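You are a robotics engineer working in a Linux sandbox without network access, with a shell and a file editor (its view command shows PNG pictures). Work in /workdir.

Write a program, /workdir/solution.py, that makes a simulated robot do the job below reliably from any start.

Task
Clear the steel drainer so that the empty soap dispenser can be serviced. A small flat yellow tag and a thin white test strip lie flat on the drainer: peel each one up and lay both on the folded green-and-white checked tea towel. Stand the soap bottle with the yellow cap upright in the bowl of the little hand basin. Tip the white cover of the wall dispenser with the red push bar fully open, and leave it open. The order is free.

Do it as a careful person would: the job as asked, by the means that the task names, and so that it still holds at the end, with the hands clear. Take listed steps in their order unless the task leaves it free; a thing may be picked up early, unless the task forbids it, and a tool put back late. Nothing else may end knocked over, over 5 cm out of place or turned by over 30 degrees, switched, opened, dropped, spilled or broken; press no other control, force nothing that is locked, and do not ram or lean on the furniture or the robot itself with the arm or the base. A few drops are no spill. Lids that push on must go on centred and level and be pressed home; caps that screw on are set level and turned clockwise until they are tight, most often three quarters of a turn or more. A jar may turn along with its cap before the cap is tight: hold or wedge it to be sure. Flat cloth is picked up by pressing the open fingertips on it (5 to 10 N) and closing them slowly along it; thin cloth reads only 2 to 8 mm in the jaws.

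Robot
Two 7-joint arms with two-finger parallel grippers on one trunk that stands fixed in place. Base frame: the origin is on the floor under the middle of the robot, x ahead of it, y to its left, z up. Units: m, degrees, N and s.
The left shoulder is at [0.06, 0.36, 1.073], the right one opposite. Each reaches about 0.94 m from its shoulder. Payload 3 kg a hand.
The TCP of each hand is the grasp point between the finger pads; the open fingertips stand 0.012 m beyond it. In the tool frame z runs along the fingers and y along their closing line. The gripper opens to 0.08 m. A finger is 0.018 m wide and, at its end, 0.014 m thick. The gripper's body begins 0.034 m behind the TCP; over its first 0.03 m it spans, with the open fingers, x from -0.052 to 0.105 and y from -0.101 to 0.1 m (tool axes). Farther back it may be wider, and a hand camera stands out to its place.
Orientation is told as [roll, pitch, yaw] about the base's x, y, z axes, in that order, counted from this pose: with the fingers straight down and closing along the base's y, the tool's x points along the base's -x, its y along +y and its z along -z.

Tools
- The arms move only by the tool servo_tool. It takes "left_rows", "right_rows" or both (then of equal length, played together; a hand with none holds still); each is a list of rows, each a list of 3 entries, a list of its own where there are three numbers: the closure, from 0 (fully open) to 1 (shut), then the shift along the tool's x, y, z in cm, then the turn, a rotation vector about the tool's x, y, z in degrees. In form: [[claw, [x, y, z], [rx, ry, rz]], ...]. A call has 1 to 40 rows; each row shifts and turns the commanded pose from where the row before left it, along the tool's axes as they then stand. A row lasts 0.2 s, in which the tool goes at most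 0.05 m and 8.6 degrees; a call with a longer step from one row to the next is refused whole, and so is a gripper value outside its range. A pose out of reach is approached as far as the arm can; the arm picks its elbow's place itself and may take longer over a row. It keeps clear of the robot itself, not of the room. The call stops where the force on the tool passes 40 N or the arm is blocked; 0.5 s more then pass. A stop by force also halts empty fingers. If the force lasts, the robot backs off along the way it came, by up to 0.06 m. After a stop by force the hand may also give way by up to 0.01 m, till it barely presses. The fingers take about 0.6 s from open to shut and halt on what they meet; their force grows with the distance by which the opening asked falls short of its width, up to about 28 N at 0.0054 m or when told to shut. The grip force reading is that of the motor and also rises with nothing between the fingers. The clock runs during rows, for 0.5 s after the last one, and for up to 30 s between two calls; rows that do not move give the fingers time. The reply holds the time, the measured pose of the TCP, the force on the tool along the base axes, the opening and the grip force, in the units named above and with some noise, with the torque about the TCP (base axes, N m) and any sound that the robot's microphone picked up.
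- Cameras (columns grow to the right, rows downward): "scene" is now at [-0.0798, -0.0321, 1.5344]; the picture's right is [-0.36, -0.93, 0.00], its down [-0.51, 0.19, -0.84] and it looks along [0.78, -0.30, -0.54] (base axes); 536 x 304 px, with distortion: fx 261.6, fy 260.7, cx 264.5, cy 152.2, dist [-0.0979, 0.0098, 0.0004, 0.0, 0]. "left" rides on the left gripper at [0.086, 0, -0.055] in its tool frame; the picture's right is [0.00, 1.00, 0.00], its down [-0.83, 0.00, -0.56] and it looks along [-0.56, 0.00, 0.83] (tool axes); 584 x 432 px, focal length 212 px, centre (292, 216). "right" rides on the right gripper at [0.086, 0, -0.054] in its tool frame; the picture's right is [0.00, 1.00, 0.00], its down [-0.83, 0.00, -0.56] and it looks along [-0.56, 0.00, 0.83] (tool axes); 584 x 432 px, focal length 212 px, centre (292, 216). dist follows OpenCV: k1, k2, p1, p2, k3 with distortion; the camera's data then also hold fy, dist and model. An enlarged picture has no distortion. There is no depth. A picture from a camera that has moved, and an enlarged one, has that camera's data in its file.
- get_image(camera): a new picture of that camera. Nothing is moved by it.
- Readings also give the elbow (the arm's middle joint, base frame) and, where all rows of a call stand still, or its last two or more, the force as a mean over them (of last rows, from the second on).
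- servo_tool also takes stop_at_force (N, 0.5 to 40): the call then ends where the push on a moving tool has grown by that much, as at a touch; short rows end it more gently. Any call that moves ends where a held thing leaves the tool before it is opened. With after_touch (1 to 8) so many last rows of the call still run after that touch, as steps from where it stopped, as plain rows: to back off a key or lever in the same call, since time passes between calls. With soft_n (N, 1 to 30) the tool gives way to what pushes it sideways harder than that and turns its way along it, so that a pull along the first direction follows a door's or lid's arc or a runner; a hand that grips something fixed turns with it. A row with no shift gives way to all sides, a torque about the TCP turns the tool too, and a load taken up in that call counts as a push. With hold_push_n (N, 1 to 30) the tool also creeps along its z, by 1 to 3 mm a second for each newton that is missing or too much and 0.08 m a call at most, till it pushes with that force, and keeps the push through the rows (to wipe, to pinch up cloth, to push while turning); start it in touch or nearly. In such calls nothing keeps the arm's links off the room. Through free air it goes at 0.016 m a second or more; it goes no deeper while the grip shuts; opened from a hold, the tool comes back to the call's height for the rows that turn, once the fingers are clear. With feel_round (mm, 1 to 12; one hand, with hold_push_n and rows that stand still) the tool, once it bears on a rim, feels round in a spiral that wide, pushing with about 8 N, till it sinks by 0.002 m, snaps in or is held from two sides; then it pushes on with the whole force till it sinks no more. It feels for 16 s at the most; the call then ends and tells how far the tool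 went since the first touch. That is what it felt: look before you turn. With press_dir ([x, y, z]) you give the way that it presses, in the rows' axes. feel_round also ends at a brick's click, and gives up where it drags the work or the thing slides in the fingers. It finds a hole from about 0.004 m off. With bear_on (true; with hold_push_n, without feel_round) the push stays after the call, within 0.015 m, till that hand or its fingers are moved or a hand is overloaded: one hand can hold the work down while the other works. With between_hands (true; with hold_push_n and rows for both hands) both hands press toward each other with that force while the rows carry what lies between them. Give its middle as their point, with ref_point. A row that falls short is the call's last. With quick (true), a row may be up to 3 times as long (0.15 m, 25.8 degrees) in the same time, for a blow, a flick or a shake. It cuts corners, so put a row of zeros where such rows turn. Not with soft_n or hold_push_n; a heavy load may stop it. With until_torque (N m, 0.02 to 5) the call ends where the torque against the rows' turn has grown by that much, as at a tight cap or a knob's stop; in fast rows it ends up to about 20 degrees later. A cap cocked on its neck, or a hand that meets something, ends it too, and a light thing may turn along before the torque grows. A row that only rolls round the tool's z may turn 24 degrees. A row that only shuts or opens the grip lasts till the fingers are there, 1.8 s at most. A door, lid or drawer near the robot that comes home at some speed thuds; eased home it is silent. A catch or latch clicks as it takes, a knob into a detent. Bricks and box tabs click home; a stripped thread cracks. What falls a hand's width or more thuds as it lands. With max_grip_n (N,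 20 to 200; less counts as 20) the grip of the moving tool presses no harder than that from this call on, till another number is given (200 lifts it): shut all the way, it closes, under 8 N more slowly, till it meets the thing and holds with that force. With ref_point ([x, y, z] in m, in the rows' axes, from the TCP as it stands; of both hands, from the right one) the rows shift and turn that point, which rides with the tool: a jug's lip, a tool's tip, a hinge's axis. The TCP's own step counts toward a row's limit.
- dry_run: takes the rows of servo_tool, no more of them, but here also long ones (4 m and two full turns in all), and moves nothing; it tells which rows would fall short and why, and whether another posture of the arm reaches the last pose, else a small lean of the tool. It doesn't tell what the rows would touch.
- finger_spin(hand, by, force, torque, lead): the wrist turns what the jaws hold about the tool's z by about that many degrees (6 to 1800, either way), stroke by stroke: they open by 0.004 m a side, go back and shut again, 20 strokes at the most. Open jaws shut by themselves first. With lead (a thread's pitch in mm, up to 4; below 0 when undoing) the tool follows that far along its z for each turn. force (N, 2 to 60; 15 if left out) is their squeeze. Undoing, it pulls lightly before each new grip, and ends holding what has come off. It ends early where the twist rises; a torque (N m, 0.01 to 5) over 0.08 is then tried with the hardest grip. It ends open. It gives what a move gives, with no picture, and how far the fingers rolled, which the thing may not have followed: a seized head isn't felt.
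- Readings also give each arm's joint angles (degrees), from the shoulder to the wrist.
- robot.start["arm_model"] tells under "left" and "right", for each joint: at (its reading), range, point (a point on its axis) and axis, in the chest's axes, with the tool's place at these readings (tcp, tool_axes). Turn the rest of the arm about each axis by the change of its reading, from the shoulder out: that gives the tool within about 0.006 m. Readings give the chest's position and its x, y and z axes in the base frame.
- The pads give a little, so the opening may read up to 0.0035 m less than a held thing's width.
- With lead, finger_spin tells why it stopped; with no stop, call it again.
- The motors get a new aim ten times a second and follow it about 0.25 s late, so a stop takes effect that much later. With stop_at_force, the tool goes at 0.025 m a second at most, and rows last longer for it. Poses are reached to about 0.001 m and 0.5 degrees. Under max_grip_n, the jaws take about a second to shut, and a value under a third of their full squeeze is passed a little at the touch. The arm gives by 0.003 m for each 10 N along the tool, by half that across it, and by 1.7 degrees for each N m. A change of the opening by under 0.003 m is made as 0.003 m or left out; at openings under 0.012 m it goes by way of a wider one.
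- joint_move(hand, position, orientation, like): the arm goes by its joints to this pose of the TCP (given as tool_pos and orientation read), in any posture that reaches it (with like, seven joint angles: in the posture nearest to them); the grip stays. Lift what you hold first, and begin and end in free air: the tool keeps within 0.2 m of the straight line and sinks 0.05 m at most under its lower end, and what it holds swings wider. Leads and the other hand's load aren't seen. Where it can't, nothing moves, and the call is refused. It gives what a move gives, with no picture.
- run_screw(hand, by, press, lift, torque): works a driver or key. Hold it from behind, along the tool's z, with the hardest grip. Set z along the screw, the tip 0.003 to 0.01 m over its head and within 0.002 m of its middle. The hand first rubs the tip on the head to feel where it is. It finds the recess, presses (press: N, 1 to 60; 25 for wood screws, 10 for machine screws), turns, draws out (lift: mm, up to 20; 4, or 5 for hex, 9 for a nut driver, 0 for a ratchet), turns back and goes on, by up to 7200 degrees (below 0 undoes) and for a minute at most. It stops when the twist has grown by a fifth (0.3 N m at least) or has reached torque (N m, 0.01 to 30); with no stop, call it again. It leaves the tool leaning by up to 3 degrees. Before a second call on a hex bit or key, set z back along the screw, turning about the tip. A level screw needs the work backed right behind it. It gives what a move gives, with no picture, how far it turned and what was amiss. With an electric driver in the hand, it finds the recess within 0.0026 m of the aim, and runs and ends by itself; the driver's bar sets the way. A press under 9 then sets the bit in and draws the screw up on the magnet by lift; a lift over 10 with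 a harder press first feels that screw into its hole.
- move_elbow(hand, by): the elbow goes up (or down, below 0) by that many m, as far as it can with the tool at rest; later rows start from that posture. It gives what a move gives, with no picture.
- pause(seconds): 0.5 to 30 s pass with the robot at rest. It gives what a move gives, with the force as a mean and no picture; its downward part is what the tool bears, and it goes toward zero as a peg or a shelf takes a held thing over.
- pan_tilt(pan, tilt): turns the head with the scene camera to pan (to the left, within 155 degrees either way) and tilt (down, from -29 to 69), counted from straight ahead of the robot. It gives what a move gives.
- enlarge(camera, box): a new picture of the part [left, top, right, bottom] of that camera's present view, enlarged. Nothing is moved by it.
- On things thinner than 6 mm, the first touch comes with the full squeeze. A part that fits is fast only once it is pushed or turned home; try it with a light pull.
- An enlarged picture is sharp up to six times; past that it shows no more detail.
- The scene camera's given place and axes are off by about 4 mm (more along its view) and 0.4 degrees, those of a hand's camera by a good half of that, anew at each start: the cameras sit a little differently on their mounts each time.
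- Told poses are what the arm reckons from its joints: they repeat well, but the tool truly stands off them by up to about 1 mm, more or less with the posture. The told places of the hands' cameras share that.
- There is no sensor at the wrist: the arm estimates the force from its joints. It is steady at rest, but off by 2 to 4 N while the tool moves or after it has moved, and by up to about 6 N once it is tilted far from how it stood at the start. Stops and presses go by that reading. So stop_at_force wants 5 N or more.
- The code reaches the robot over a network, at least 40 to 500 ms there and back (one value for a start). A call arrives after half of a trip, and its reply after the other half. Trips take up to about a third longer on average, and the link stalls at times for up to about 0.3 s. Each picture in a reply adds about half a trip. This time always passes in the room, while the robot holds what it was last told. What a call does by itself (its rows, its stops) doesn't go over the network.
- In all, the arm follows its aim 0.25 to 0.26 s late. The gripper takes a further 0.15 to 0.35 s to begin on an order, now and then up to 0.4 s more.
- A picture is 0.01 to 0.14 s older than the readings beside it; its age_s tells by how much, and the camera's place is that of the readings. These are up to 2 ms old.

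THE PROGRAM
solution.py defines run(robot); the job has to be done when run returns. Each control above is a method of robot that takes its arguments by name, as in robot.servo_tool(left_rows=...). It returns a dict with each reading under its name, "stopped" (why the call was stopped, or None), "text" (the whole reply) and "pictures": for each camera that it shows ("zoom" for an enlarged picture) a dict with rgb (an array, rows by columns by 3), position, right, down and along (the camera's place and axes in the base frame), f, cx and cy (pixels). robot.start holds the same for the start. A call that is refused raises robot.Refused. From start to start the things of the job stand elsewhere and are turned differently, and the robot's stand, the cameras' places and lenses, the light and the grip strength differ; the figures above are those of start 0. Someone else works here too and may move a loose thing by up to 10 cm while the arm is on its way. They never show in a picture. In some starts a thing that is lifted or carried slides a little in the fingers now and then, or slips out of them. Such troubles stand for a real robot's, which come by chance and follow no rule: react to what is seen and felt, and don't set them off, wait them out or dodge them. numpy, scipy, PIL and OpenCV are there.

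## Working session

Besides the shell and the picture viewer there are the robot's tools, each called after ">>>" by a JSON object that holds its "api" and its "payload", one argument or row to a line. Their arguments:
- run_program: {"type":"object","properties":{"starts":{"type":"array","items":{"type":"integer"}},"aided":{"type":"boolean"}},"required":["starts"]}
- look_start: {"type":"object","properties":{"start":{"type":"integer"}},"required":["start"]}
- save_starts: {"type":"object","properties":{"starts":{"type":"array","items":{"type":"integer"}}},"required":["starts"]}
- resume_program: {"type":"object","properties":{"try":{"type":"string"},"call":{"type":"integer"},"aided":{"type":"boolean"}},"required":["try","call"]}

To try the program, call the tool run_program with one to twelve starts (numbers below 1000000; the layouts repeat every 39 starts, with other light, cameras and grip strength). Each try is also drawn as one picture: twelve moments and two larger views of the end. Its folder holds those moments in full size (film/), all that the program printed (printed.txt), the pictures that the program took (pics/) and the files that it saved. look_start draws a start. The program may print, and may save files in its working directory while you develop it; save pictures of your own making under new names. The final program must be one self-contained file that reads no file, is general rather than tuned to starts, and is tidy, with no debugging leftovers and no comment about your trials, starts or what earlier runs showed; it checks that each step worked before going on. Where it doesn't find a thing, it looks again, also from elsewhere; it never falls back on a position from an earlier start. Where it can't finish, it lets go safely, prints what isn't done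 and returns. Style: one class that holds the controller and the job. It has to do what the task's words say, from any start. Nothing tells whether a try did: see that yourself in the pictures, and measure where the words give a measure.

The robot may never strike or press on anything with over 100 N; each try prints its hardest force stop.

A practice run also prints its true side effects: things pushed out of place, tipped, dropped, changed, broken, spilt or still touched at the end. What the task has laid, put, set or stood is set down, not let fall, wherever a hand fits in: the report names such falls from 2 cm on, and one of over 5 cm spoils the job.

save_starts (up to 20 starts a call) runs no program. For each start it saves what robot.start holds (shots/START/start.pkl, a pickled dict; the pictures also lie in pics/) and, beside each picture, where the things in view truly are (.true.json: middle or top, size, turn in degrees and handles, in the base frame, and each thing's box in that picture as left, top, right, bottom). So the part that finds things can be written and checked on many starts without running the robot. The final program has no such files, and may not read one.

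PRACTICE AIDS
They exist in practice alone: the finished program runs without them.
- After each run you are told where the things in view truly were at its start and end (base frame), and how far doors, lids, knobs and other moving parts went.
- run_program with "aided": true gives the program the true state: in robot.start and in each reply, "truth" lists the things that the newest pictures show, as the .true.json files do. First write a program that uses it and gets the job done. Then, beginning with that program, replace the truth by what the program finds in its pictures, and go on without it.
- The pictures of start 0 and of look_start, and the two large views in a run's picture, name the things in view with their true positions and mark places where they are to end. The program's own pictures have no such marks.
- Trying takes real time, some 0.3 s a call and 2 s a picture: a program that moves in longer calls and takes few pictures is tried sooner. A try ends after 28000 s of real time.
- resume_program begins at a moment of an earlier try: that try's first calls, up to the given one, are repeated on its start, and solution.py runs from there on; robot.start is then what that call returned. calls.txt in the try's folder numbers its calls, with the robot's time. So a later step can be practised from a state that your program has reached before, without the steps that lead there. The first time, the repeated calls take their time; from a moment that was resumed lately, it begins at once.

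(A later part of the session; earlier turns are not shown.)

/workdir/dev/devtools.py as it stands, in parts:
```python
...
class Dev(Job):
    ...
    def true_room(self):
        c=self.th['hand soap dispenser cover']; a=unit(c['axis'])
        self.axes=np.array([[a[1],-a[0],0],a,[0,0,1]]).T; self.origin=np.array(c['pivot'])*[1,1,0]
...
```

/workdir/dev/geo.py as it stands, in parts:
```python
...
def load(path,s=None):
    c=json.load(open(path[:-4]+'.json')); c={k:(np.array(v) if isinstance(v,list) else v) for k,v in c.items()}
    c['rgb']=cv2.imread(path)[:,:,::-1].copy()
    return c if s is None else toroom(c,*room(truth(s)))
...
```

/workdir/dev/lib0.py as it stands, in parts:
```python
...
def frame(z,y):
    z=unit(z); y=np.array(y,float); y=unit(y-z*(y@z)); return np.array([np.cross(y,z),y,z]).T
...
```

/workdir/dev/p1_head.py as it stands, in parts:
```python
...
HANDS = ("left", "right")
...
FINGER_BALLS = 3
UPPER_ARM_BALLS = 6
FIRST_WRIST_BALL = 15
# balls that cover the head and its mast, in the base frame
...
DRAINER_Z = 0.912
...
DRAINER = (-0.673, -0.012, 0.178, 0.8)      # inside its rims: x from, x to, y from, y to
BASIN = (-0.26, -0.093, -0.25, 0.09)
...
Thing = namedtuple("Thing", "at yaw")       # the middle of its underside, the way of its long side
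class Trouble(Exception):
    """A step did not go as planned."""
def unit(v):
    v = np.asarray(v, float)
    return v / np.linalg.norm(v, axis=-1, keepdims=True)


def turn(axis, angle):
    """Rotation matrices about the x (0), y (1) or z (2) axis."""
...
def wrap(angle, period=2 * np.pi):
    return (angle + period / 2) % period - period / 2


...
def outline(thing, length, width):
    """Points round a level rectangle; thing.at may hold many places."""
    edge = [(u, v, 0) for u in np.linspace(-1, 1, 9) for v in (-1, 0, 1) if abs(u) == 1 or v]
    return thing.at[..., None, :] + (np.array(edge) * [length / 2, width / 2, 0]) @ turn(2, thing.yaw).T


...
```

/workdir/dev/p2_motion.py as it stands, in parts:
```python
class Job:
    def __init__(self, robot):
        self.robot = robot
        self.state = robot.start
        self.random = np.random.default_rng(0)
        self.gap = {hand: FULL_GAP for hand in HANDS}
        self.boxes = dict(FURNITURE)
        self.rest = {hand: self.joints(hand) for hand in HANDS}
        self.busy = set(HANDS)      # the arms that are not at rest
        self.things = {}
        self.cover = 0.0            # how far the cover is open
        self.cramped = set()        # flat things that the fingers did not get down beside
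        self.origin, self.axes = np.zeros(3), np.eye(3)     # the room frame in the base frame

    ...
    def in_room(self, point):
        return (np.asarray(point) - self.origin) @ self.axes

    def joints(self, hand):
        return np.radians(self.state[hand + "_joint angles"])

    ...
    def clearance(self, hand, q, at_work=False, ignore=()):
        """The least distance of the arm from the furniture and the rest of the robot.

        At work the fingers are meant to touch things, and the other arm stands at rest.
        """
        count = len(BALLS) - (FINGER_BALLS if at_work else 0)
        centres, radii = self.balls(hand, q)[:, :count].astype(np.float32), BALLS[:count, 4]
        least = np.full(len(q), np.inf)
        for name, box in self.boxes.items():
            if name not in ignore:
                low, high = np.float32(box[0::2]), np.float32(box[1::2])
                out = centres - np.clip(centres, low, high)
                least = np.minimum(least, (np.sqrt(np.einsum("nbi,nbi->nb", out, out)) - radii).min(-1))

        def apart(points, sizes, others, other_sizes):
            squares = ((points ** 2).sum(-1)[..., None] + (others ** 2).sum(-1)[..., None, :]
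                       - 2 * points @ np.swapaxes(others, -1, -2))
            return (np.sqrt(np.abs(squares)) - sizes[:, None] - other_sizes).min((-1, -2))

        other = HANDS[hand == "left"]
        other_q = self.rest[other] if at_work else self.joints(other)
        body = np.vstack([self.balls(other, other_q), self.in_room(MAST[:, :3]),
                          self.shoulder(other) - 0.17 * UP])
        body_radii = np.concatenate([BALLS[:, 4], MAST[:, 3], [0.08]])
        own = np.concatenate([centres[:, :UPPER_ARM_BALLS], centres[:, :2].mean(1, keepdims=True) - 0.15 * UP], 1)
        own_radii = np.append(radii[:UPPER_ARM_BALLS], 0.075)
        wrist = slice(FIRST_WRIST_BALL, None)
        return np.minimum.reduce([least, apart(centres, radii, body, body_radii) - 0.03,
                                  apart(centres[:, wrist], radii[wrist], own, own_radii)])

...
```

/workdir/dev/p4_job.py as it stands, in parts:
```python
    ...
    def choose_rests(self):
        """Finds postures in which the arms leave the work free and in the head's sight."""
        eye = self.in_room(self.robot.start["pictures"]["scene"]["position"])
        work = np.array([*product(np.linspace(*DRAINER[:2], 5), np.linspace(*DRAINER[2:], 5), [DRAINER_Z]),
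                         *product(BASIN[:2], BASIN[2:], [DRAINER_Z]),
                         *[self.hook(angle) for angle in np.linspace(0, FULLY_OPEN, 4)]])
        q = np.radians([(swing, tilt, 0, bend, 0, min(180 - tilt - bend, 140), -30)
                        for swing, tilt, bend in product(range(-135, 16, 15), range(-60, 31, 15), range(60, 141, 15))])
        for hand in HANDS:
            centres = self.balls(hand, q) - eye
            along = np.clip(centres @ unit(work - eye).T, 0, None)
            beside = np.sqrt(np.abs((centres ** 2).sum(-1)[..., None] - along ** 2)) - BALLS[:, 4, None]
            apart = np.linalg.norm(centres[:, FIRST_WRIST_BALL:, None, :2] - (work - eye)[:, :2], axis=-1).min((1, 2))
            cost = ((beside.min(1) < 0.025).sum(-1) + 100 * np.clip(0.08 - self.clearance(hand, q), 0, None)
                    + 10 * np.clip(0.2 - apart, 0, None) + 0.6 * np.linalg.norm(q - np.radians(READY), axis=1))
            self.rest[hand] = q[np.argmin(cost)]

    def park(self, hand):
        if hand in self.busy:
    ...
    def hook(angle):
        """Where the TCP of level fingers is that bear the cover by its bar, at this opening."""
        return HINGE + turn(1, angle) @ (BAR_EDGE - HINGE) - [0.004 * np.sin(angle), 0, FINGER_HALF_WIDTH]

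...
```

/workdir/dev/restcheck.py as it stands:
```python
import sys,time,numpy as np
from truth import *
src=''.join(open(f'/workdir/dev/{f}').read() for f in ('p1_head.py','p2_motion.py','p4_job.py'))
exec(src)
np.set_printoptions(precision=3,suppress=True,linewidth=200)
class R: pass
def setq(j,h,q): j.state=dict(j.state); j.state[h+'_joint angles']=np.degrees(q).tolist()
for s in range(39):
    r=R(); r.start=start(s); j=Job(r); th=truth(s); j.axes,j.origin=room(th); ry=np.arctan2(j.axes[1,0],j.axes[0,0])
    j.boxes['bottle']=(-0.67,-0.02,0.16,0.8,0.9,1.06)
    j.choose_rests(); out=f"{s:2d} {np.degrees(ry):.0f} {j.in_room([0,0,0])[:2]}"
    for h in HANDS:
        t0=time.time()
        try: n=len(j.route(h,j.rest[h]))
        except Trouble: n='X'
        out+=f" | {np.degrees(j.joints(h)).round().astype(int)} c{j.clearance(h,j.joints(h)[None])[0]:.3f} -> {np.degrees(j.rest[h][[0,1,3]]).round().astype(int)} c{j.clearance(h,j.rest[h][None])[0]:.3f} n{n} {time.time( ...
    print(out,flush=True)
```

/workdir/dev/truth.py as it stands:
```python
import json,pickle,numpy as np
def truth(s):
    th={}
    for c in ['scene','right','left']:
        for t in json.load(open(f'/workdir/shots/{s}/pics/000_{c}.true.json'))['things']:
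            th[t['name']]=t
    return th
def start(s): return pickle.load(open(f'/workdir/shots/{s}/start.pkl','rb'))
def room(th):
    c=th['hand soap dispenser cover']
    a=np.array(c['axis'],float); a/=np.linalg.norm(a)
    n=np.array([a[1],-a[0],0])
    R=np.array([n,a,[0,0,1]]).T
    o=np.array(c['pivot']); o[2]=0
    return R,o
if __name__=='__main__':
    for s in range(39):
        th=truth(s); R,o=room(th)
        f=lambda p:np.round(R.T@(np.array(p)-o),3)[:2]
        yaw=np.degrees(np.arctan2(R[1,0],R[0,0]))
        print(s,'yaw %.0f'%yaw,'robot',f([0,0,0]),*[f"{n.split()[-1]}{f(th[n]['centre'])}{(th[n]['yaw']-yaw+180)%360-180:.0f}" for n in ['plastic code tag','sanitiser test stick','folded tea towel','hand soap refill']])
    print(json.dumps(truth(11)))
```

```bash
cd /workdir/dev; python - <<'EOF'
s=open('p2_motion.py').read()
s=s.replace('''                out = centres - np.clip(centres, low, high)
                least = np.minimum(least, (np.sqrt(np.einsum("nbi,nbi->nb", out, out)) - radii).min(-1))
''','''                out = centres - np.clip(centres, low, high)
                gaps = np.sqrt(np.einsum("nbi,nbi->nb", out, out)) - radii
                least = np.minimum(least, gaps[:, SHOULDER_BALLS:].min(-1))
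''')
s=s.replace("centres[:, :2].mean(1, keepdims=True)","centres[:, :SHOULDER_BALLS].mean(1, keepdims=True)")
open('p2_motion.py','w').write(s)
s=open('p1_head.py').read()
s=s.replace('''UPPER_ARM_BALLS = 6
''','''SHOULDER_BALLS = 2
UPPER_ARM_BALLS = 6
''')
open('p1_head.py','w').write(s)
EOF
export OMP_NUM_THREADS=1; timeout 500 python restcheck.py | grep -E '^ ?(0|1|2|6|8|14|16|17|20|10|24) '
cat > /tmp/t.py <<'EOF'
import sys; sys.path.insert(0,'/workdir/dev')
from truth import *
src=''.join(open(f'/workdir/dev/{f}').read() for f in ('p1_head.py','p2_motion.py','p4_job.py'))
src=src.replace("            self.rest[hand] = q[np.argmin(cost)]","            self.rest[hand] = q[np.argmin(cost)]\n            for k in np.argsort(cost)[:6]: print(hand,np.degrees(q[k]).round(),cost[k].round(1),(beside.min(1)<0.025).sum(-1)[k],self.clearance(hand,q[k:k+1]),apart[k])\n            for k in np.argsort((beside.min(1)<0.025).sum(-1))[:4]: print('  vis',hand,np.degrees(q[k]).round(),cost[k].round(1),(beside.min(1)<0.025).sum(-1)[k],self.clearance(hand,q[k:k+1]),apart[k])")
exec(src)
class R: pass
for s in (2,8):
    r=R(); r.start=start(s); j=Job(r); th=truth(s); j.axes,j.origin=room(th); j.choose_rests()
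s=20; r=R(); r.start=start(s); j=Job(r); th=truth(s); j.axes,j.origin=room(th)
for n in list(j.boxes): print(n,j.clearance('left',j.joints('left')[None],ignore=[k for k in j.boxes if k!=n]))
EOF
python /tmp/t.py
```

```text
 0 -45 [-0.938 -0.092] | [ 1 -6  0 90  0 95  0] c0.192 -> [-15 -15 105] c0.172 n2 0.0s | [  5 -24   6  69   3 136  12] c0.142 -> [-30 -45  90] c0.084 n2 0.0s
 1 -45 [-0.937  0.209] | [ 1 -6 -1 90  0 95  0] c0.192 -> [-15 -15 105] c0.172 n2 0.0s | [  9 -27   3  71   2 136  12] c0.107 -> [  0 -60  75] c0.099 n2 0.0s
 2 45 [-1.087 -0.042] | [-71 -15 -11  60  -4 134 -85] c0.115 -> [-120  -60   60] c0.112 n2 0.0s | [ 0 -6  0 90  0 95  0] c0.192 -> [-15 -15 105] c0.172 n2 0.0s
 6 -45 [-0.937 -0.192] | [ 42   6   5  34  -1 140  47] c0.049 -> [-15 -15 105] c0.172 n2 0.0s | [ 25 -21   6  66   3 135  34] c0.099 -> [-15 -45  90] c0.114 n2 0.0s
 8 -45 [-0.887  0.058] | [ 1 -6 -1 90  0 95  0] c0.192 -> [-30 -15 105] c0.182 n2 0.0s | [  3 -31   2  73   2 138   7] c0.116 -> [-15 -45  75] c0.088 n2 0.0s
10 -0 [-0.937  0.308] | [ 27   4  23  37  -2 139  48] c0.021 -> [  0 -60  75] c0.099 n2 0.0s | [ 15 -17  15  62   6 134  33] c0.114 -> [-15 -30 105] c0.128 n2 0.0s
14 -45 [-0.937 -0.192] | [ 3 -6 -3 90  0 95  0] c0.193 -> [-15 -15 105] c0.172 n2 0.0s | [ 25 -22   6  67   3 135  33] c0.099 -> [-15 -45  90] c0.114 n2 0.0s
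16 -45 [-0.887  0.058] | [ 1 -6 -1 90  0 95  0] c0.192 -> [-30 -15 105] c0.182 n2 0.0s | [  6 -29   3  72   2 137  10] c0.112 -> [-15 -45  75] c0.088 n2 0.0s
17 45 [-1.137  0.008] | [-74 -15  -9  60  -3 134 -85] c0.164 -> [-120  -60   60] c0.112 n2 0.0s | [ 0 -6  0 90  0 95  0] c0.192 -> [-15 -15 105] c0.172 n2 0.0s
20 -0 [-0.937  0.208] | [ 30  -4  13  48   1 136  43] c-0.012 -> [  0 -60  75] c0.099 n2 0.0s | [ 35  -6   7  51   1 135  43] c0.126 -> [-15 -30 105] c0.116 n2 0.0s
24 -0 [-0.937  0.308] | [ 49   8  -3  31   1 141  46] c0.028 -> [  0 -60  75] c0.099 n2 0.0s | [ 28 -19   6  64   3 134  36] c0.125 -> [-15 -30 105] c0.128 n2 0.0s
left [-120.  -60.    0.   60.    0.  140.  -30.] 6.5 5 [0.11247539] 0.18864095132121236
left [-120.  -60.    0.   75.    0.  140.  -30.] 7.0 5 [0.12431328] 0.12877699377522073
left [-120.  -60.    0.   90.    0.  140.  -30.] 7.4 5 [0.12351301] 0.08649173228369397
left [-135.  -60.    0.   60.    0.  140.  -30.] 7.8 6 [0.14811441] 0.164066222618311
left [-105.  -60.    0.   60.    0.  140.  -30.] 8.1 5 [0.0608353] 0.20869555710762203
left [-135.  -60.    0.   75.    0.  140.  -30.] 8.4 6 [0.15351101] 0.10939649799370939
  vis left [-90. -60.   0.  60.   0. 140. -30.] 14.6 4 [-0.01528547] 0.22147911734450465
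  vis left [-105.  -60.    0.   75.    0.  140.  -30.] 8.9 5 [0.0583325] 0.14233435004673112
  vis left [-90. -60.   0.  75.   0. 140. -30.] 15.1 5 [-0.00589869] 0.153061974465575
  vis left [-105.  -60.    0.   60.    0.  140.  -30.] 8.1 5 [0.0608353] 0.20869555710762203
right [-15. -15.   0. 105.   0.  90. -30.] 0.1 0 [0.17186356] 0.8732079006893195
right [-15. -15.   0.  90.   0. 105. -30.] 0.1 0 [0.17186356] 0.8744285815650535
right [-30. -15.   0. 105.   0.  90. -30.] 0.2 0 [0.18228629] 0.9769287352971999
right [  0. -15.   0. 105.   0.  90. -30.] 0.2 0 [0.16426374] 0.7659393107830452
right [-15. -30.   0. 105.   0. 105. -30.] 0.2 0 [0.1275244] 0.8316041148488235
right [-15.   0.   0.  90.   0.  90. -30.] 0.2 0 [0.21487726] 0.8744387385547797
  vis right [-135.  -60.    0.   60.    0.  140.  -30.] 1.5 0 [0.14811476] 0.6031001251539689
  vis right [-135.  -60.    0.   75.    0.  140.  -30.] 1.4 0 [0.15351074] 0.6616263683169717
  vis right [-135.  -60.    0.   90.    0.  140.  -30.] 1.4 0 [0.16393836] 0.728367218753133
  vis right [-135.  -60.    0.  105.    0.  135.  -30.] 1.4 0 [0.17399274] 0.7804567111809785
left [-30. -15.   0. 105.   0.  90. -30.] 0.2 0 [0.18228644] 0.2510938924770562
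left [-15. -30.   0. 105.   0. 105. -30.] 0.2 0 [0.12752445] 0.2168458898742761
left [-30. -15.   0.  90.   0. 105. -30.] 0.2 0 [0.18228644] 0.265422623153981
left [-30. -30.   0. 105.   0. 105. -30.] 0.3 0 [0.12219285] 0.27714241999529665
left [-30.   0.   0.  90.   0.  90. -30.] 0.3 0 [0.22787626] 0.22670088722166098
left [-30. -30.   0. 120.   0.  90. -30.] 0.3 0 [0.12219285] 0.26924455331477065
  vis left [-45.  30.   0. 135.   0.  15. -30.] 1.1 0 [0.24278289] 0.35498488413820345
  vis left [-30. -30.   0.  60.   0. 140. -30.] 0.7 0 [0.10726256] 0.3333147493474459
  vis left [-30. -45.   0. 135.   0.  90. -30.] 0.5 0 [0.09142424] 0.29292044154259633
  vis left [-30. -45.   0. 120.   0. 105. -30.] 0.4 0 [0.09142424] 0.3057401825103976
right [-15. -45.   0.  75.   0. 140. -30.] 1.6 1 [0.08824523] 0.21875815371417467
right [-15. -60.   0. 105.   0. 135. -30.] 1.6 1 [0.08165581] 0.21822940145013728
right [  0. -45.   0.  75.   0. 140. -30.] 1.6 1 [0.10872204] 0.23675470031287335
right [  0. -60.   0. 105.   0. 135. -30.] 1.7 1 [0.10041372] 0.23654143463411575
right [-15. -45.   0.  90.   0. 135. -30.] 1.7 1 [0.11438282] 0.1869343933593431
right [  0. -60.   0.  90.   0. 140. -30.] 1.7 1 [0.09042919] 0.2611278587867147
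  vis right [-30. -60.   0. 105.   0. 135. -30.] 2.6 0 [0.06061376] 0.2127226608163247
  vis right [-30. -60.   0.  60.   0. 140. -30.] 12.7 0 [-0.03868249] 0.32941243404762244
  vis right [-30. -60.   0.  90.   0. 140. -30.] 6.4 0 [0.02275401] 0.27384192028000437
  vis right [-30. -60.   0.  75.   0. 140. -30.] 10.4 0 [-0.01697065] 0.2933506382770716
wall [-0.01152534]
sink unit [-0.01152534]
front rim [-0.01152534]
side rim [-0.01152534]
sink tap [-0.01152534]
basin [-0.01152534]
basin tap [-0.01152534]
spout [-0.01152534]
sanitiser bottle [-0.01152534]
soap dispenser [-0.01152534]
sanitiser dispenser [-0.01152534]
plaster box [-0.01152534]
wall cupboard [-0.01152534]
paper dispenser [-0.01152534]
first aid box [-0.01152534]
cabinet [-0.01152534]
cabinet handles [-0.01152534]
```

```bash
cd /workdir/dev; cat > p3a_cam.py <<'EOF'

    # ------------------------------------------------------------------ taking pictures

    def view(self, picture, hand=None):
        """A picture with its camera's place and axes in the room frame."""
        axes = np.array([picture[axis] for axis in ("right", "down", "along")]).T
        return dict(picture, position=self.in_room(picture["position"]), axes=self.axes.T @ axes, hand=hand)

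    def snap(self, camera):
        return self.view(self.call("get_image", camera=camera)["pictures"][camera], camera if camera in HANDS else None)

    def gaze(self, points):
        """Turns the head to the points and takes an enlarged picture of them."""
        scene = self.robot.start["pictures"]["scene"]
        sights = unit((np.asarray(points) - self.in_room(self.eye)) @ self.axes.T)
        middle = unit(sights.mean(0))
        pan, tilt = np.arctan2(middle[1], middle[0]), -np.arcsin(middle[2])
        self.call("pan_tilt", pan=float(np.degrees(pan)), tilt=float(np.clip(np.degrees(tilt), -29, 69)))
        ahead, left, up = (sights @ turn(2, pan) @ turn(1, tilt)).T
        pixels = np.stack([scene["cx"] - scene["f"] * left / ahead, scene["cy"] - scene["f"] * up / ahead], -1)
        size = scene["rgb"].shape[1::-1]
        box = np.clip([pixels.min(0) - 12, pixels.max(0) + 12], 0, size).astype(int).ravel().tolist()
        picture = self.call("enlarge", camera="scene", box=box)["pictures"]["zoom"]
        self.eye = picture["position"]
        return self.view(picture)
EOF
python - <<'EOF'
s=open('p2_motion.py').read()
s=s.replace('''        self.things = {}
''','''        self.eye = robot.start["pictures"]["scene"]["position"]
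        self.things = {}
''')
open('p2_motion.py','w').write(s)
s=open('p4_job.py').read()
s=s.replace('''        eye = self.in_room(self.robot.start["pictures"]["scene"]["position"])
''','''        eye = self.in_room(self.eye)
''')
open('p4_job.py','w').write(s)
EOF
cat > aided.py <<'EOF'

NAMES=dict(tag='plastic code tag',strip='sanitiser test stick',towel='folded tea towel',bottle='hand soap refill')
class Aided(Dev):
    def __init__(self,robot):
        super().__init__(robot); self.data=[]; self.kind='start'
    def call(self,control,**a):
        d=super().call(control,**a)
        for cam,pic in (d.get('pictures') or {}).items():
            p=dict(pic); p['rgb']=cv2.imencode('.png',np.ascontiguousarray(pic['rgb']))[1]
            self.data.append(dict(kind=self.kind,cam=cam,pic=p,truth=dict(self.th),seen=[t['name'] for t in d.get('truth') or []],state={k:v for k,v in self.state.items() if k not in('pictures','truth')},gap=dict(self.gap)))
        return d
    def true(self,name):
        t=self.th.get(NAMES[name])
        if t is None: return None
        p=self.in_room(t['centre']); p[2]=t['foot_top_z'][0]
        return Thing(p,np.radians(t['yaw'])-np.arctan2(self.axes[1,0],self.axes[0,0]))
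    def find_room(self):
        self.true_room(); self.kind='bars'
        self.gaze([(-0.1,y,z) for y in (-0.25,0.07) for z in (1.13,1.23)])
    def survey(self):
        self.kind='drainer'; self.gaze(list(product(DRAINER[:2],DRAINER[2:],(DRAINER_Z,1.06))))
        for n in NAMES:
            if self.true(n): self.things[n]=self.true(n)
        self.kind='towel'; self.gaze(outline(self.things['towel'],0.2,0.2))
        if self.things['bottle'].at[1]<0.3:
            self.kind='basin'; self.gaze(list(product(BASIN[:2],BASIN[2:],(0.88,0.94))))
        if 'cover' in self.boxes:
            self.kind='cover'; self.gaze([self.hook(a)+[0,y,0] for a in (0,0.7,1.5) for y in (-0.25,0.07)])
        for n in NAMES:
            if self.true(n): self.things[n]=self.true(n)
        self.cover=np.radians(self.th['hand soap dispenser cover']['now'])
        self.boxes.pop('bottle',None)
        if self.things['bottle'].at[2]>0.85: self.boxes['bottle']=(-0.67,-0.02,0.16,0.8,0.9,1.06)
        print('SURVEY',{n:(t.at.round(3).tolist(),round(np.degrees(t.yaw))) for n,t in self.things.items()},np.degrees(self.cover))
    def look_at(self,hand,name):
        self.kind='look '+name; self.snap(hand)
        t=self.true(name); old=self.things.get(name)
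        if old is not None:
            t=Thing(t.at,old.yaw+wrap(t.yaw-old.yaw,np.pi))
            if np.linalg.norm(t.at-old.at)>0.004: print('MOVED',name,old,t)
        self.things[name]=t
        return t
    def refine_room(self,hand):
        self.kind='refine'; self.snap(hand)
    def search(self,name): raise Trouble('search')
    def work(self,name):
        t0=time.time(); print('=== WORK',name)
        try: super().work(name)
        finally:
            for h in self.busy: self.kind='after '+name; self.snap(h)
            print('=== END',name,'real %.0f'%(time.time()-t0))
def run(robot):
    j=Aided(robot)
    try: j.run()
    finally: pickle.dump(j.data,open('data.pkl','wb'))
EOF
cat p1_head.py p2_motion.py p3a_cam.py p4_job.py devtools.py aided.py > ../solution.py
```

```text
(no output)
```

>>> {"api": "run_program", "payload": {
  "starts": [5],
  "aided": true
}}

```text
start 5: the program ran to its end; ended at 197 s after 134 calls; force stops 0; side effects: none; picture: runs/021_start5/film.png
truly, at the start (base frame, m): plastic code tag middle [0.547, -0.231, 0.913], turned 87.0 degrees; folded tea towel middle [0.965, -0.247, 0.92], turned -9.0 degrees; sanitiser test stick middle [0.775, 0.004, 0.914], turned -134.0 degrees; hand soap refill middle [0.806, -0.489, 0.984], turned 44.0 degrees; hand soap dispenser cover middle [0.757, -0.768, 1.306], turned to 0.0 degrees (shut 0.0, open 85.0)
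truly, at the end (base frame, m): plastic code tag middle [0.94, -0.279, 0.93], turned 171.0 degrees; folded tea towel middle [0.965, -0.247, 0.92], turned -9.0 degrees; sanitiser test stick middle [0.963, -0.213, 0.931], turned -159.0 degrees; hand soap refill middle [0.605, -0.763, 0.852], turned 9.0 degrees; hand soap dispenser cover middle [0.73, -0.741, 1.448], turned to 85.0 degrees (shut 0.0, open 85.0)
truly, parts that move: hand soap dispenser cover turns from 0 (shut) to 85 (open) degrees: 0 at the start, 0 to 85 on the way, 85 at the end; hand soap push bar slides from 0 (shut) to 12 (open) mm: -0 at the start, -0 to -0 on the way, -0 at the end; hand sanitiser dispenser cover turns from 0 (shut) to 85 (open) degrees: 0 at the start, 0 to 0 on the way, 0 at the end; hand sanitiser push bar slides from 0 (shut) to 12 (open) mm: -0 at the start, -0 to -0 on the way, -0 at the end; valve plunger slides from 0 (shut) to 5 (open) mm: -0 at the start, -0 to -0 on the way, -0 at the end; towel dispenser cover turns from 0 (shut) to 54 (open) degrees: 0 at the start, 0 to 0 on the way, 0 at the end
97 0.1 clr 0.134 dq 1
  t150.4 joint r [-0.3793 -0.2724  1.442 ] q [-23, -23, -5, 107, -68, 92, -28] F [ 1.8  0.1 -3.9] g 0.0197 0.2 clr 0.112 dq 1
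  t151.7 joint r [-0.3151 -0.2407  1.4277] q [-20, -18, -6, 111, -84, 82, -27] F [ 1.1  1.  -1.8] g 0.0197 0.1 clr 0.085 dq 1
  t153.7 joint r [-0.2592 -0.1873  1.3932] q [-20, -13, -6, 115, -100, 72, -26] F [ 2.   0.4 -2.8] g 0.0197 0.1 clr 0.102 dq 3
  t155.7 joint r [-0.2192 -0.1189  1.3307] q [-20, -8, -5, 118, -116, 62, -26] F [ 2.2 -1.2 -2.1] g 0.0197 0.0 clr 0.101 dq 5
  t157.0 joint r [-0.2037 -0.0506  1.24  ] q [-20, -2, -5, 122, -132, 53, -25] F [ 2.5 -2.  -2.2] g 0.0197 0.0 clr 0.102 dq 7
  t158.4 joint r [-0.2184  0.0004  1.13  ] q [-19, 2, -5, 126, -153, 42, -21] F [ 2.4 -1.7  0.7] g 0.0197 0.1 clr 0.088 dq 9
  t159.8 servo r [-0.2184  0.0003  1.1301] q [-19, 2, -5, 126, -153, 42, -21] F [ 2.5 -1.8  0.7] g 0.0 19.2 clr 0.087
  t161.6 servo r [-0.1374 -0.0008  1.1299] q [-15, 15, -12, 109, -149, 37, -22] F [ 1.4  0.1 -0.7] g 0.0 19.5 clr 0.054
  t164.3 servo r [-0.088   0.0009  1.1291] q [-17, 23, -13, 97, -149, 32, -22] F [-0.2  0.6 -0.8] g 0.0 19.5 clr 0.015
  t173.0 servo r [-0.2611  0.0003  1.3593] q [-14, -15, -10, 116, -120, 24, -61] F [ 2.   1.  -0.9] g 0.0 19.8 clr 0.018
  t175.7 servo r [-0.2591 -0.0004  1.4344] q [-15, -14, -11, 108, -104, 20, -78] F [ 0.5  0.6 -3.5] g 0.0 19.8 clr 0.016
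  t179.4 servo r [-0.2552 -0.0002  1.4582] q [-15, -14, -11, 105, -98, 20, -84] F [ 1.1  0.8 -2.5] g 0.0 19.5 clr 0.012 stopped in row 16 (right hand): the force on the tool change..
  t181.9 servo r [-0.2803  0.0003  1.4574] q [-14, -18, -10, 110, -98, 22, -84] F [ 1.3  2.  -0.8] g 0.0 19.6 clr 0.037
  t183.4 servo r [-0.3454 -0.0008  1.458 ] q [-14, -28, -6, 120, -96, 26, -87] F [ 1.7 -0.3 -1.3] g 0.0 19.3 clr 0.102
=== END cover real 49
  t185.4 joint r [-0.3672 -0.1391  1.5279] q [-18, -33, -5, 112, -72, 54, -72] F [ 1.7  2.4 -1.4] g 0.0 20.0 clr 0.095 dq 0
  t187.1 joint r [-0.4464 -0.221   1.5176] q [-20, -37, -4, 105, -48, 81, -58] F [ 1.1  0.7 -1.6] g 0.0 19.5 clr 0.115 dq 1
  t188.6 joint r [-0.5624 -0.2172  1.4855] q [-25, -41, -2, 97, -24, 108, -44] F [ 0.6  2.3 -3.1] g 0.0 19.4 clr 0.103 dq 1
  t190.1 joint r [-0.708  -0.1681  1.4777] q [-30, -45, 0, 90, 0, 135, -30] F [ 1.3 -0.7 -1.4] g 0.0 19.7 clr 0.082 dq 0
SURVEY {'towel': ([-0.28, 0.516, 0.911], 36), 'bottle': ([-0.17, -0.103, 0.78], 54), 'tag': ([-0.275, 0.476, 0.929], 216), 'strip': ([-0.305, 0.539, 0.929], -114)} 85.0
The job is done.
```

```bash
cd /workdir; d=$(ls -d runs/* | tail -1); grep -v ' joint ' $d/printed.txt | sed 's/q \[[^]]*\]//; s/stopped in row.*/STOP/' | cut -c1-200; grep -c ' joint ' $d/printed.txt
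```

```text
SURVEY {'tag': ([-0.587, 0.232, 0.912], 132), 'strip': ([-0.592, 0.559, 0.912], -89), 'towel': ([-0.28, 0.516, 0.911], 36), 'bottle': ([-0.221, 0.233, 0.912], 89)} 0.0
=== WORK bottle
  t22.7 servo r [-0.2251  0.2263  1.1421]  F [-0.6  1.8  1.1] g 0.0699 0.0 clr 0.061
  t24.3 servo r [-0.222   0.2325  1.093 ]  F [ 1.5  2.2 -0.2] g 0.0699 0.0 clr 0.044
  t25.4 servo r [-0.2207  0.2326  1.0782]  F [ 1.   2.  -1.3] g 0.0699 0.1 clr 0.028
  t27.3 servo r [-0.2214  0.2329  1.0521]  F [-0.8  0.4 -0.4] g 0.0699 0.0 clr 0.005
  t29.2 servo r [-0.2208  0.2326  1.0524]  F [-1.3 -0.1 -0.4] g 0.0267 25.2 clr 0.005
  t30.5 servo r [-0.2213  0.2321  1.0869]  F [ 0.4  2.2 -4.7] g 0.0267 25.4 clr 0.038
  t37.0 servo r [-0.1694 -0.1027  0.9511]  F [-0.3  0.4 -5.2] g 0.0267 24.8 clr 0.047
  t40.1 servo r [-0.169  -0.1041  0.9205]  F [ 0.5  2.8 -3.5] g 0.0267 24.7 clr 0.017 STOP
  t41.6 servo r [-0.1697 -0.1041  0.9205]  F [1.1 2.6 1.1] g 0.0597 0.0 clr 0.017
  t44.3 servo r [-0.2348 -0.0395  1.0879]  F [ 0.3  0.8 -1.2] g 0.0597 0.1 clr 0.084
=== END bottle real 49
SURVEY {'tag': ([-0.587, 0.232, 0.912], 132), 'strip': ([-0.592, 0.559, 0.912], -89), 'towel': ([-0.28, 0.516, 0.911], 36), 'bottle': ([-0.17, -0.103, 0.78], 54)} 0.0
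=== WORK tag
  t60.8 servo r [-0.6037  0.2502  1.0232]  F [ 1.9  3.  -0.2] g 0.0557 0.1 clr 0.125
  t62.4 servo r [-0.5933  0.2399  0.967 ]  F [ 1.1  1.8 -0.6] g 0.0557 0.0 clr 0.068
MOVED tag Thing(at=array([-0.5869,  0.2319,  0.912 ]), yaw=np.float64(2.3038346126325147)) Thing(at=array([-0.5317,  0.2432,  0.912 ]), yaw=np.float64(2.2165681500327983))
  t63.7 servo r [-0.6038  0.2498  1.0236]  F [ 1.3  0.6 -2.9] g 0.0557 0.1 clr 0.125
  t67.0 servo r [-0.5436  0.2589  1.0201]  F [ 0.3  0.8 -2.2] g 0.0557 0.0 clr 0.121
MOVED tag Thing(at=array([-0.5317,  0.2432,  0.912 ]), yaw=np.float64(2.2165681500327983)) Thing(at=array([-0.5042,  0.2496,  0.912 ]), yaw=np.float64(2.129301687433082))
  t68.8 servo r [-0.5037  0.2495  0.9669]  F [-0.6 -0.5 -1.7] g 0.0557 0.1 clr 0.073
  t70.0 servo r [-0.5052  0.2498  0.9517]  F [ 0.2  0.1 -2. ] g 0.0557 0.0 clr 0.058
  t72.8 servo r [-0.5039  0.25    0.9266]  F [-0.5 -0.1 -1.1] g 0.0557 0.0 clr 0.033 STOP
  t74.8 servo r [-0.504   0.25    0.9266]  F [-0.8 -0.3 -1.3] g 0.0389 25.0 clr 0.033
  t75.8 servo r [-0.5038  0.2495  0.9617]  F [-1.6 -0.5 -3.1] g 0.0389 25.0 clr 0.068
  t80.7 servo r [-0.2757  0.4752  0.9612]  F [-0.4  0.1  0.7] g 0.0389 25.1 clr 0.068
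  t81.9 servo r [-0.2746  0.4756  0.9613]  F [-0.1  0.4  0.7] g 0.0389 25.2 clr 0.067
  t84.4 servo r [-0.2751  0.4756  0.9431]  F [0.1 1.2 1. ] g 0.0389 24.9 clr 0.049 STOP
  t86.1 servo r [-0.275   0.4755  0.9431]  F [0.4 1.1 0.7] g 0.0499 0.1 clr 0.050
  t88.0 servo r [-0.3071  0.4518  1.0278]  F [ 1.3  1.6 -0.5] g 0.0499 0.0 clr 0.134
=== END tag real 52
SURVEY {'strip': ([-0.592, 0.559, 0.912], -89), 'towel': ([-0.28, 0.516, 0.911], 36), 'bottle': ([-0.17, -0.103, 0.78], 54), 'tag': ([-0.275, 0.476, 0.929], 216)} 0.0
=== WORK strip
  t112.0 servo r [-0.5913  0.5165  1.02  ]  F [1.7 1.7 2.2] g 0.0258 0.1 clr 0.115
  t113.6 servo r [-0.5906  0.5349  0.9671]  F [ 0.1  1.3 -0.1] g 0.0258 0.1 clr 0.062
  t114.8 servo r [-0.5918  0.5358  0.952 ]  F [1.3 1.7 1.2] g 0.0258 0.1 clr 0.047
  t117.8 servo r [-0.5918  0.535   0.9269]  F [-0.5  0.5  0.5] g 0.0258 0.2 clr 0.021 STOP
  t119.2 servo r [-0.5919  0.5351  0.927 ]  F [ 0.   1.4 -0.9] g 0.0087 25.2 clr 0.023
  t120.3 servo r [-0.5909  0.5352  0.9619]  F [-0.5  1.8 -1.6] g 0.0087 25.5 clr 0.057
  t123.8 servo r [-0.3154  0.5179  0.9597]  F [-0.4  1.6 -1.3] g 0.0087 24.7 clr 0.065
  t125.0 servo r [-0.3148  0.516   0.9599]  F [-0.3  2.4 -1.3] g 0.0087 24.8 clr 0.067
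  t127.3 servo r [-0.3147  0.5157  0.9434]  F [ 1.4 -0.1  1.9] g 0.0087 24.6 clr 0.048 STOP
  t128.6 servo r [-0.3147  0.5156  0.9434]  F [ 0.8 -0.4  1. ] g 0.0197 0.0 clr 0.049
  t130.5 servo r [-0.3314  0.4815  1.0288]  F [-1.3  3.   1.6] g 0.0197 0.0 clr 0.135
=== END strip real 39
SURVEY {'towel': ([-0.28, 0.516, 0.911], 36), 'bottle': ([-0.17, -0.103, 0.78], 54), 'tag': ([-0.275, 0.476, 0.929], 216), 'strip': ([-0.305, 0.539, 0.929], -114)} 0.0
=== WORK cover
  t159.8 servo r [-0.2184  0.0003  1.1301]  F [ 2.5 -1.8  0.7] g 0.0 19.2 clr 0.087
  t161.6 servo r [-0.1374 -0.0008  1.1299]  F [ 1.4  0.1 -0.7] g 0.0 19.5 clr 0.054
  t164.3 servo r [-0.088   0.0009  1.1291]  F [-0.2  0.6 -0.8] g 0.0 19.5 clr 0.015
  t173.0 servo r [-0.2611  0.0003  1.3593]  F [ 2.   1.  -0.9] g 0.0 19.8 clr 0.018
  t175.7 servo r [-0.2591 -0.0004  1.4344]  F [ 0.5  0.6 -3.5] g 0.0 19.8 clr 0.016
  t179.4 servo r [-0.2552 -0.0002  1.4582]  F [ 1.1  0.8 -2.5] g 0.0 19.5 clr 0.012 STOP
  t181.9 servo r [-0.2803  0.0003  1.4574]  F [ 1.3  2.  -0.8] g 0.0 19.6 clr 0.037
  t183.4 servo r [-0.3454 -0.0008  1.458 ]  F [ 1.7 -0.3 -1.3] g 0.0 19.3 clr 0.102
=== END cover real 49
SURVEY {'towel': ([-0.28, 0.516, 0.911], 36), 'bottle': ([-0.17, -0.103, 0.78], 54), 'tag': ([-0.275, 0.476, 0.929], 216), 'strip': ([-0.305, 0.539, 0.929], -114)} 85.0
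The job is done.
40
```

View /workdir/runs/021_start5/film.png

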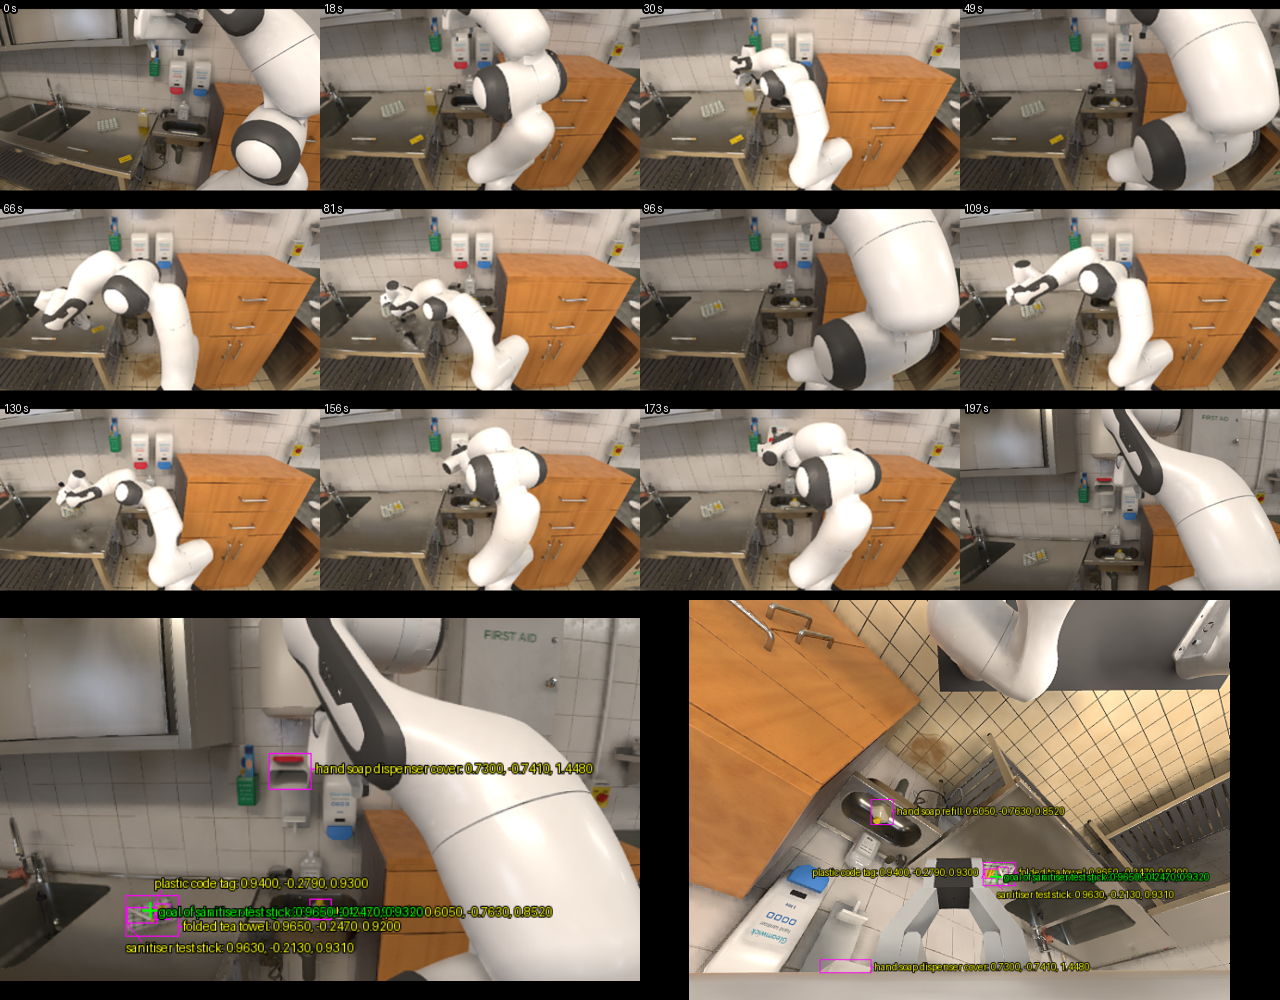

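```bash
cd /workdir/dev; cat > data.py <<'EOF'
import pickle,glob,cv2,numpy as np,sys
from truth import *
NAMES=dict(tag='plastic code tag',strip='sanitiser test stick',towel='folded tea towel',bottle='hand soap refill')
def records(run):
    s=int(run.split('start')[-1]); R,o=room(truth(s%39))
    D=pickle.load(open(run+'/data.pkl','rb'))
    c=[d['truth'].get('hand soap dispenser cover') for d in D]; c=[x for x in c if x]
    if c: R,o=room({'hand soap dispenser cover':c[0]})
    ry=np.arctan2(R[1,0],R[0,0])
    for i,d in enumerate(D):
        p=dict(d['pic']); p['rgb']=cv2.imdecode(p['rgb'],1)
        d['pic']=p; d['R'],d['o']=R,o; d['id']=f"{run.split('/')[-1]}#{i}"; d['s']=s
        ax=np.array([p[a] for a in ('right','down','along')]).T
        d['view']=dict(p,position=(np.array(p['position'])-o)@R,axes=R.T@ax,hand=d['cam'] if d['cam'] in('left','right') else None)
        d['T']={}
        for k,n in NAMES.items():
            t=d['truth'].get(n)
            if t:
                q=(np.array(t['centre'])-o)@R; q[2]=t['foot_top_z'][0]; d['T'][k]=(q,np.radians(t['yaw'])-ry,n in d['seen'],t)
        yield d
def sheet(ims,labels,path,cols,scale=1.0):
    H=int(max(i.shape[0] for i in ims)*scale); W=int(max(i.shape[1] for i in ims)*scale)
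    out=np.zeros((H*((len(ims)+cols-1)//cols),W*cols,3),np.uint8)
    for k,(im,l) in enumerate(zip(ims,labels)):
        if im.ndim==2: im=np.repeat(im[...,None],3,2)
        im=cv2.resize(np.clip(np.nan_to_num(im),0,255).astype(np.uint8)[:,:,::-1],None,fx=scale,fy=scale,interpolation=cv2.INTER_AREA)[:H,:W]
        y,x=H*(k//cols),W*(k%cols); out[y:y+im.shape[0],x:x+im.shape[1]]=im
        cv2.putText(out,l,(x+3,y+12),0,0.4,(0,255,255),1)
    cv2.imwrite(path,out)
if __name__=='__main__':
    D=list(records(sys.argv[1]))
    print([(d['kind'],d['pic']['rgb'].shape[:2],round(d['pic']['f'])) for d in D])
    sheet([d['pic']['rgb'] for d in D],[d['id'][-3:]+d['kind'] for d in D],'/workdir/view/d.png',6,0.5)
EOF
python data.py ../runs/021_start5
```

```text
[('bars', (306, 536), 1390), ('drainer', (306, 536), 463), ('towel', (306, 536), 1619), ('basin', (306, 536), 1306), ('look bottle', (432, 584), 212), ('look bottle', (432, 584), 212), ('after bottle', (432, 584), 212), ('drainer', (306, 536), 466), ('towel', (306, 536), 1619), ('basin', (306, 536), 1306), ('look tag', (432, 584), 212), ('look tag', (432, 584), 212), ('look tag', (432, 584), 212), ('look tag', (432, 584), 212), ('look towel', (432, 584), 212), ('after tag', (432, 584), 212), ('drainer', (306, 536), 466), ('towel', (306, 536), 1619), ('basin', (306, 536), 1306), ('look strip', (432, 584), 212), ('look strip', (432, 584), 212), ('look towel', (432, 584), 212), ('after strip', (432, 584), 212), ('drainer', (306, 536), 466), ('towel', (306, 536), 1619), ('basin', (306, 536), 1306), ('refine', (432, 584), 212), ('after cover', (432, 584), 212), ('drainer', (306, 536), 466), ('towel', (306, 536), 1619), ('basin', (306, 536), 1306), ('cover', (306, 536), 824)]
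```

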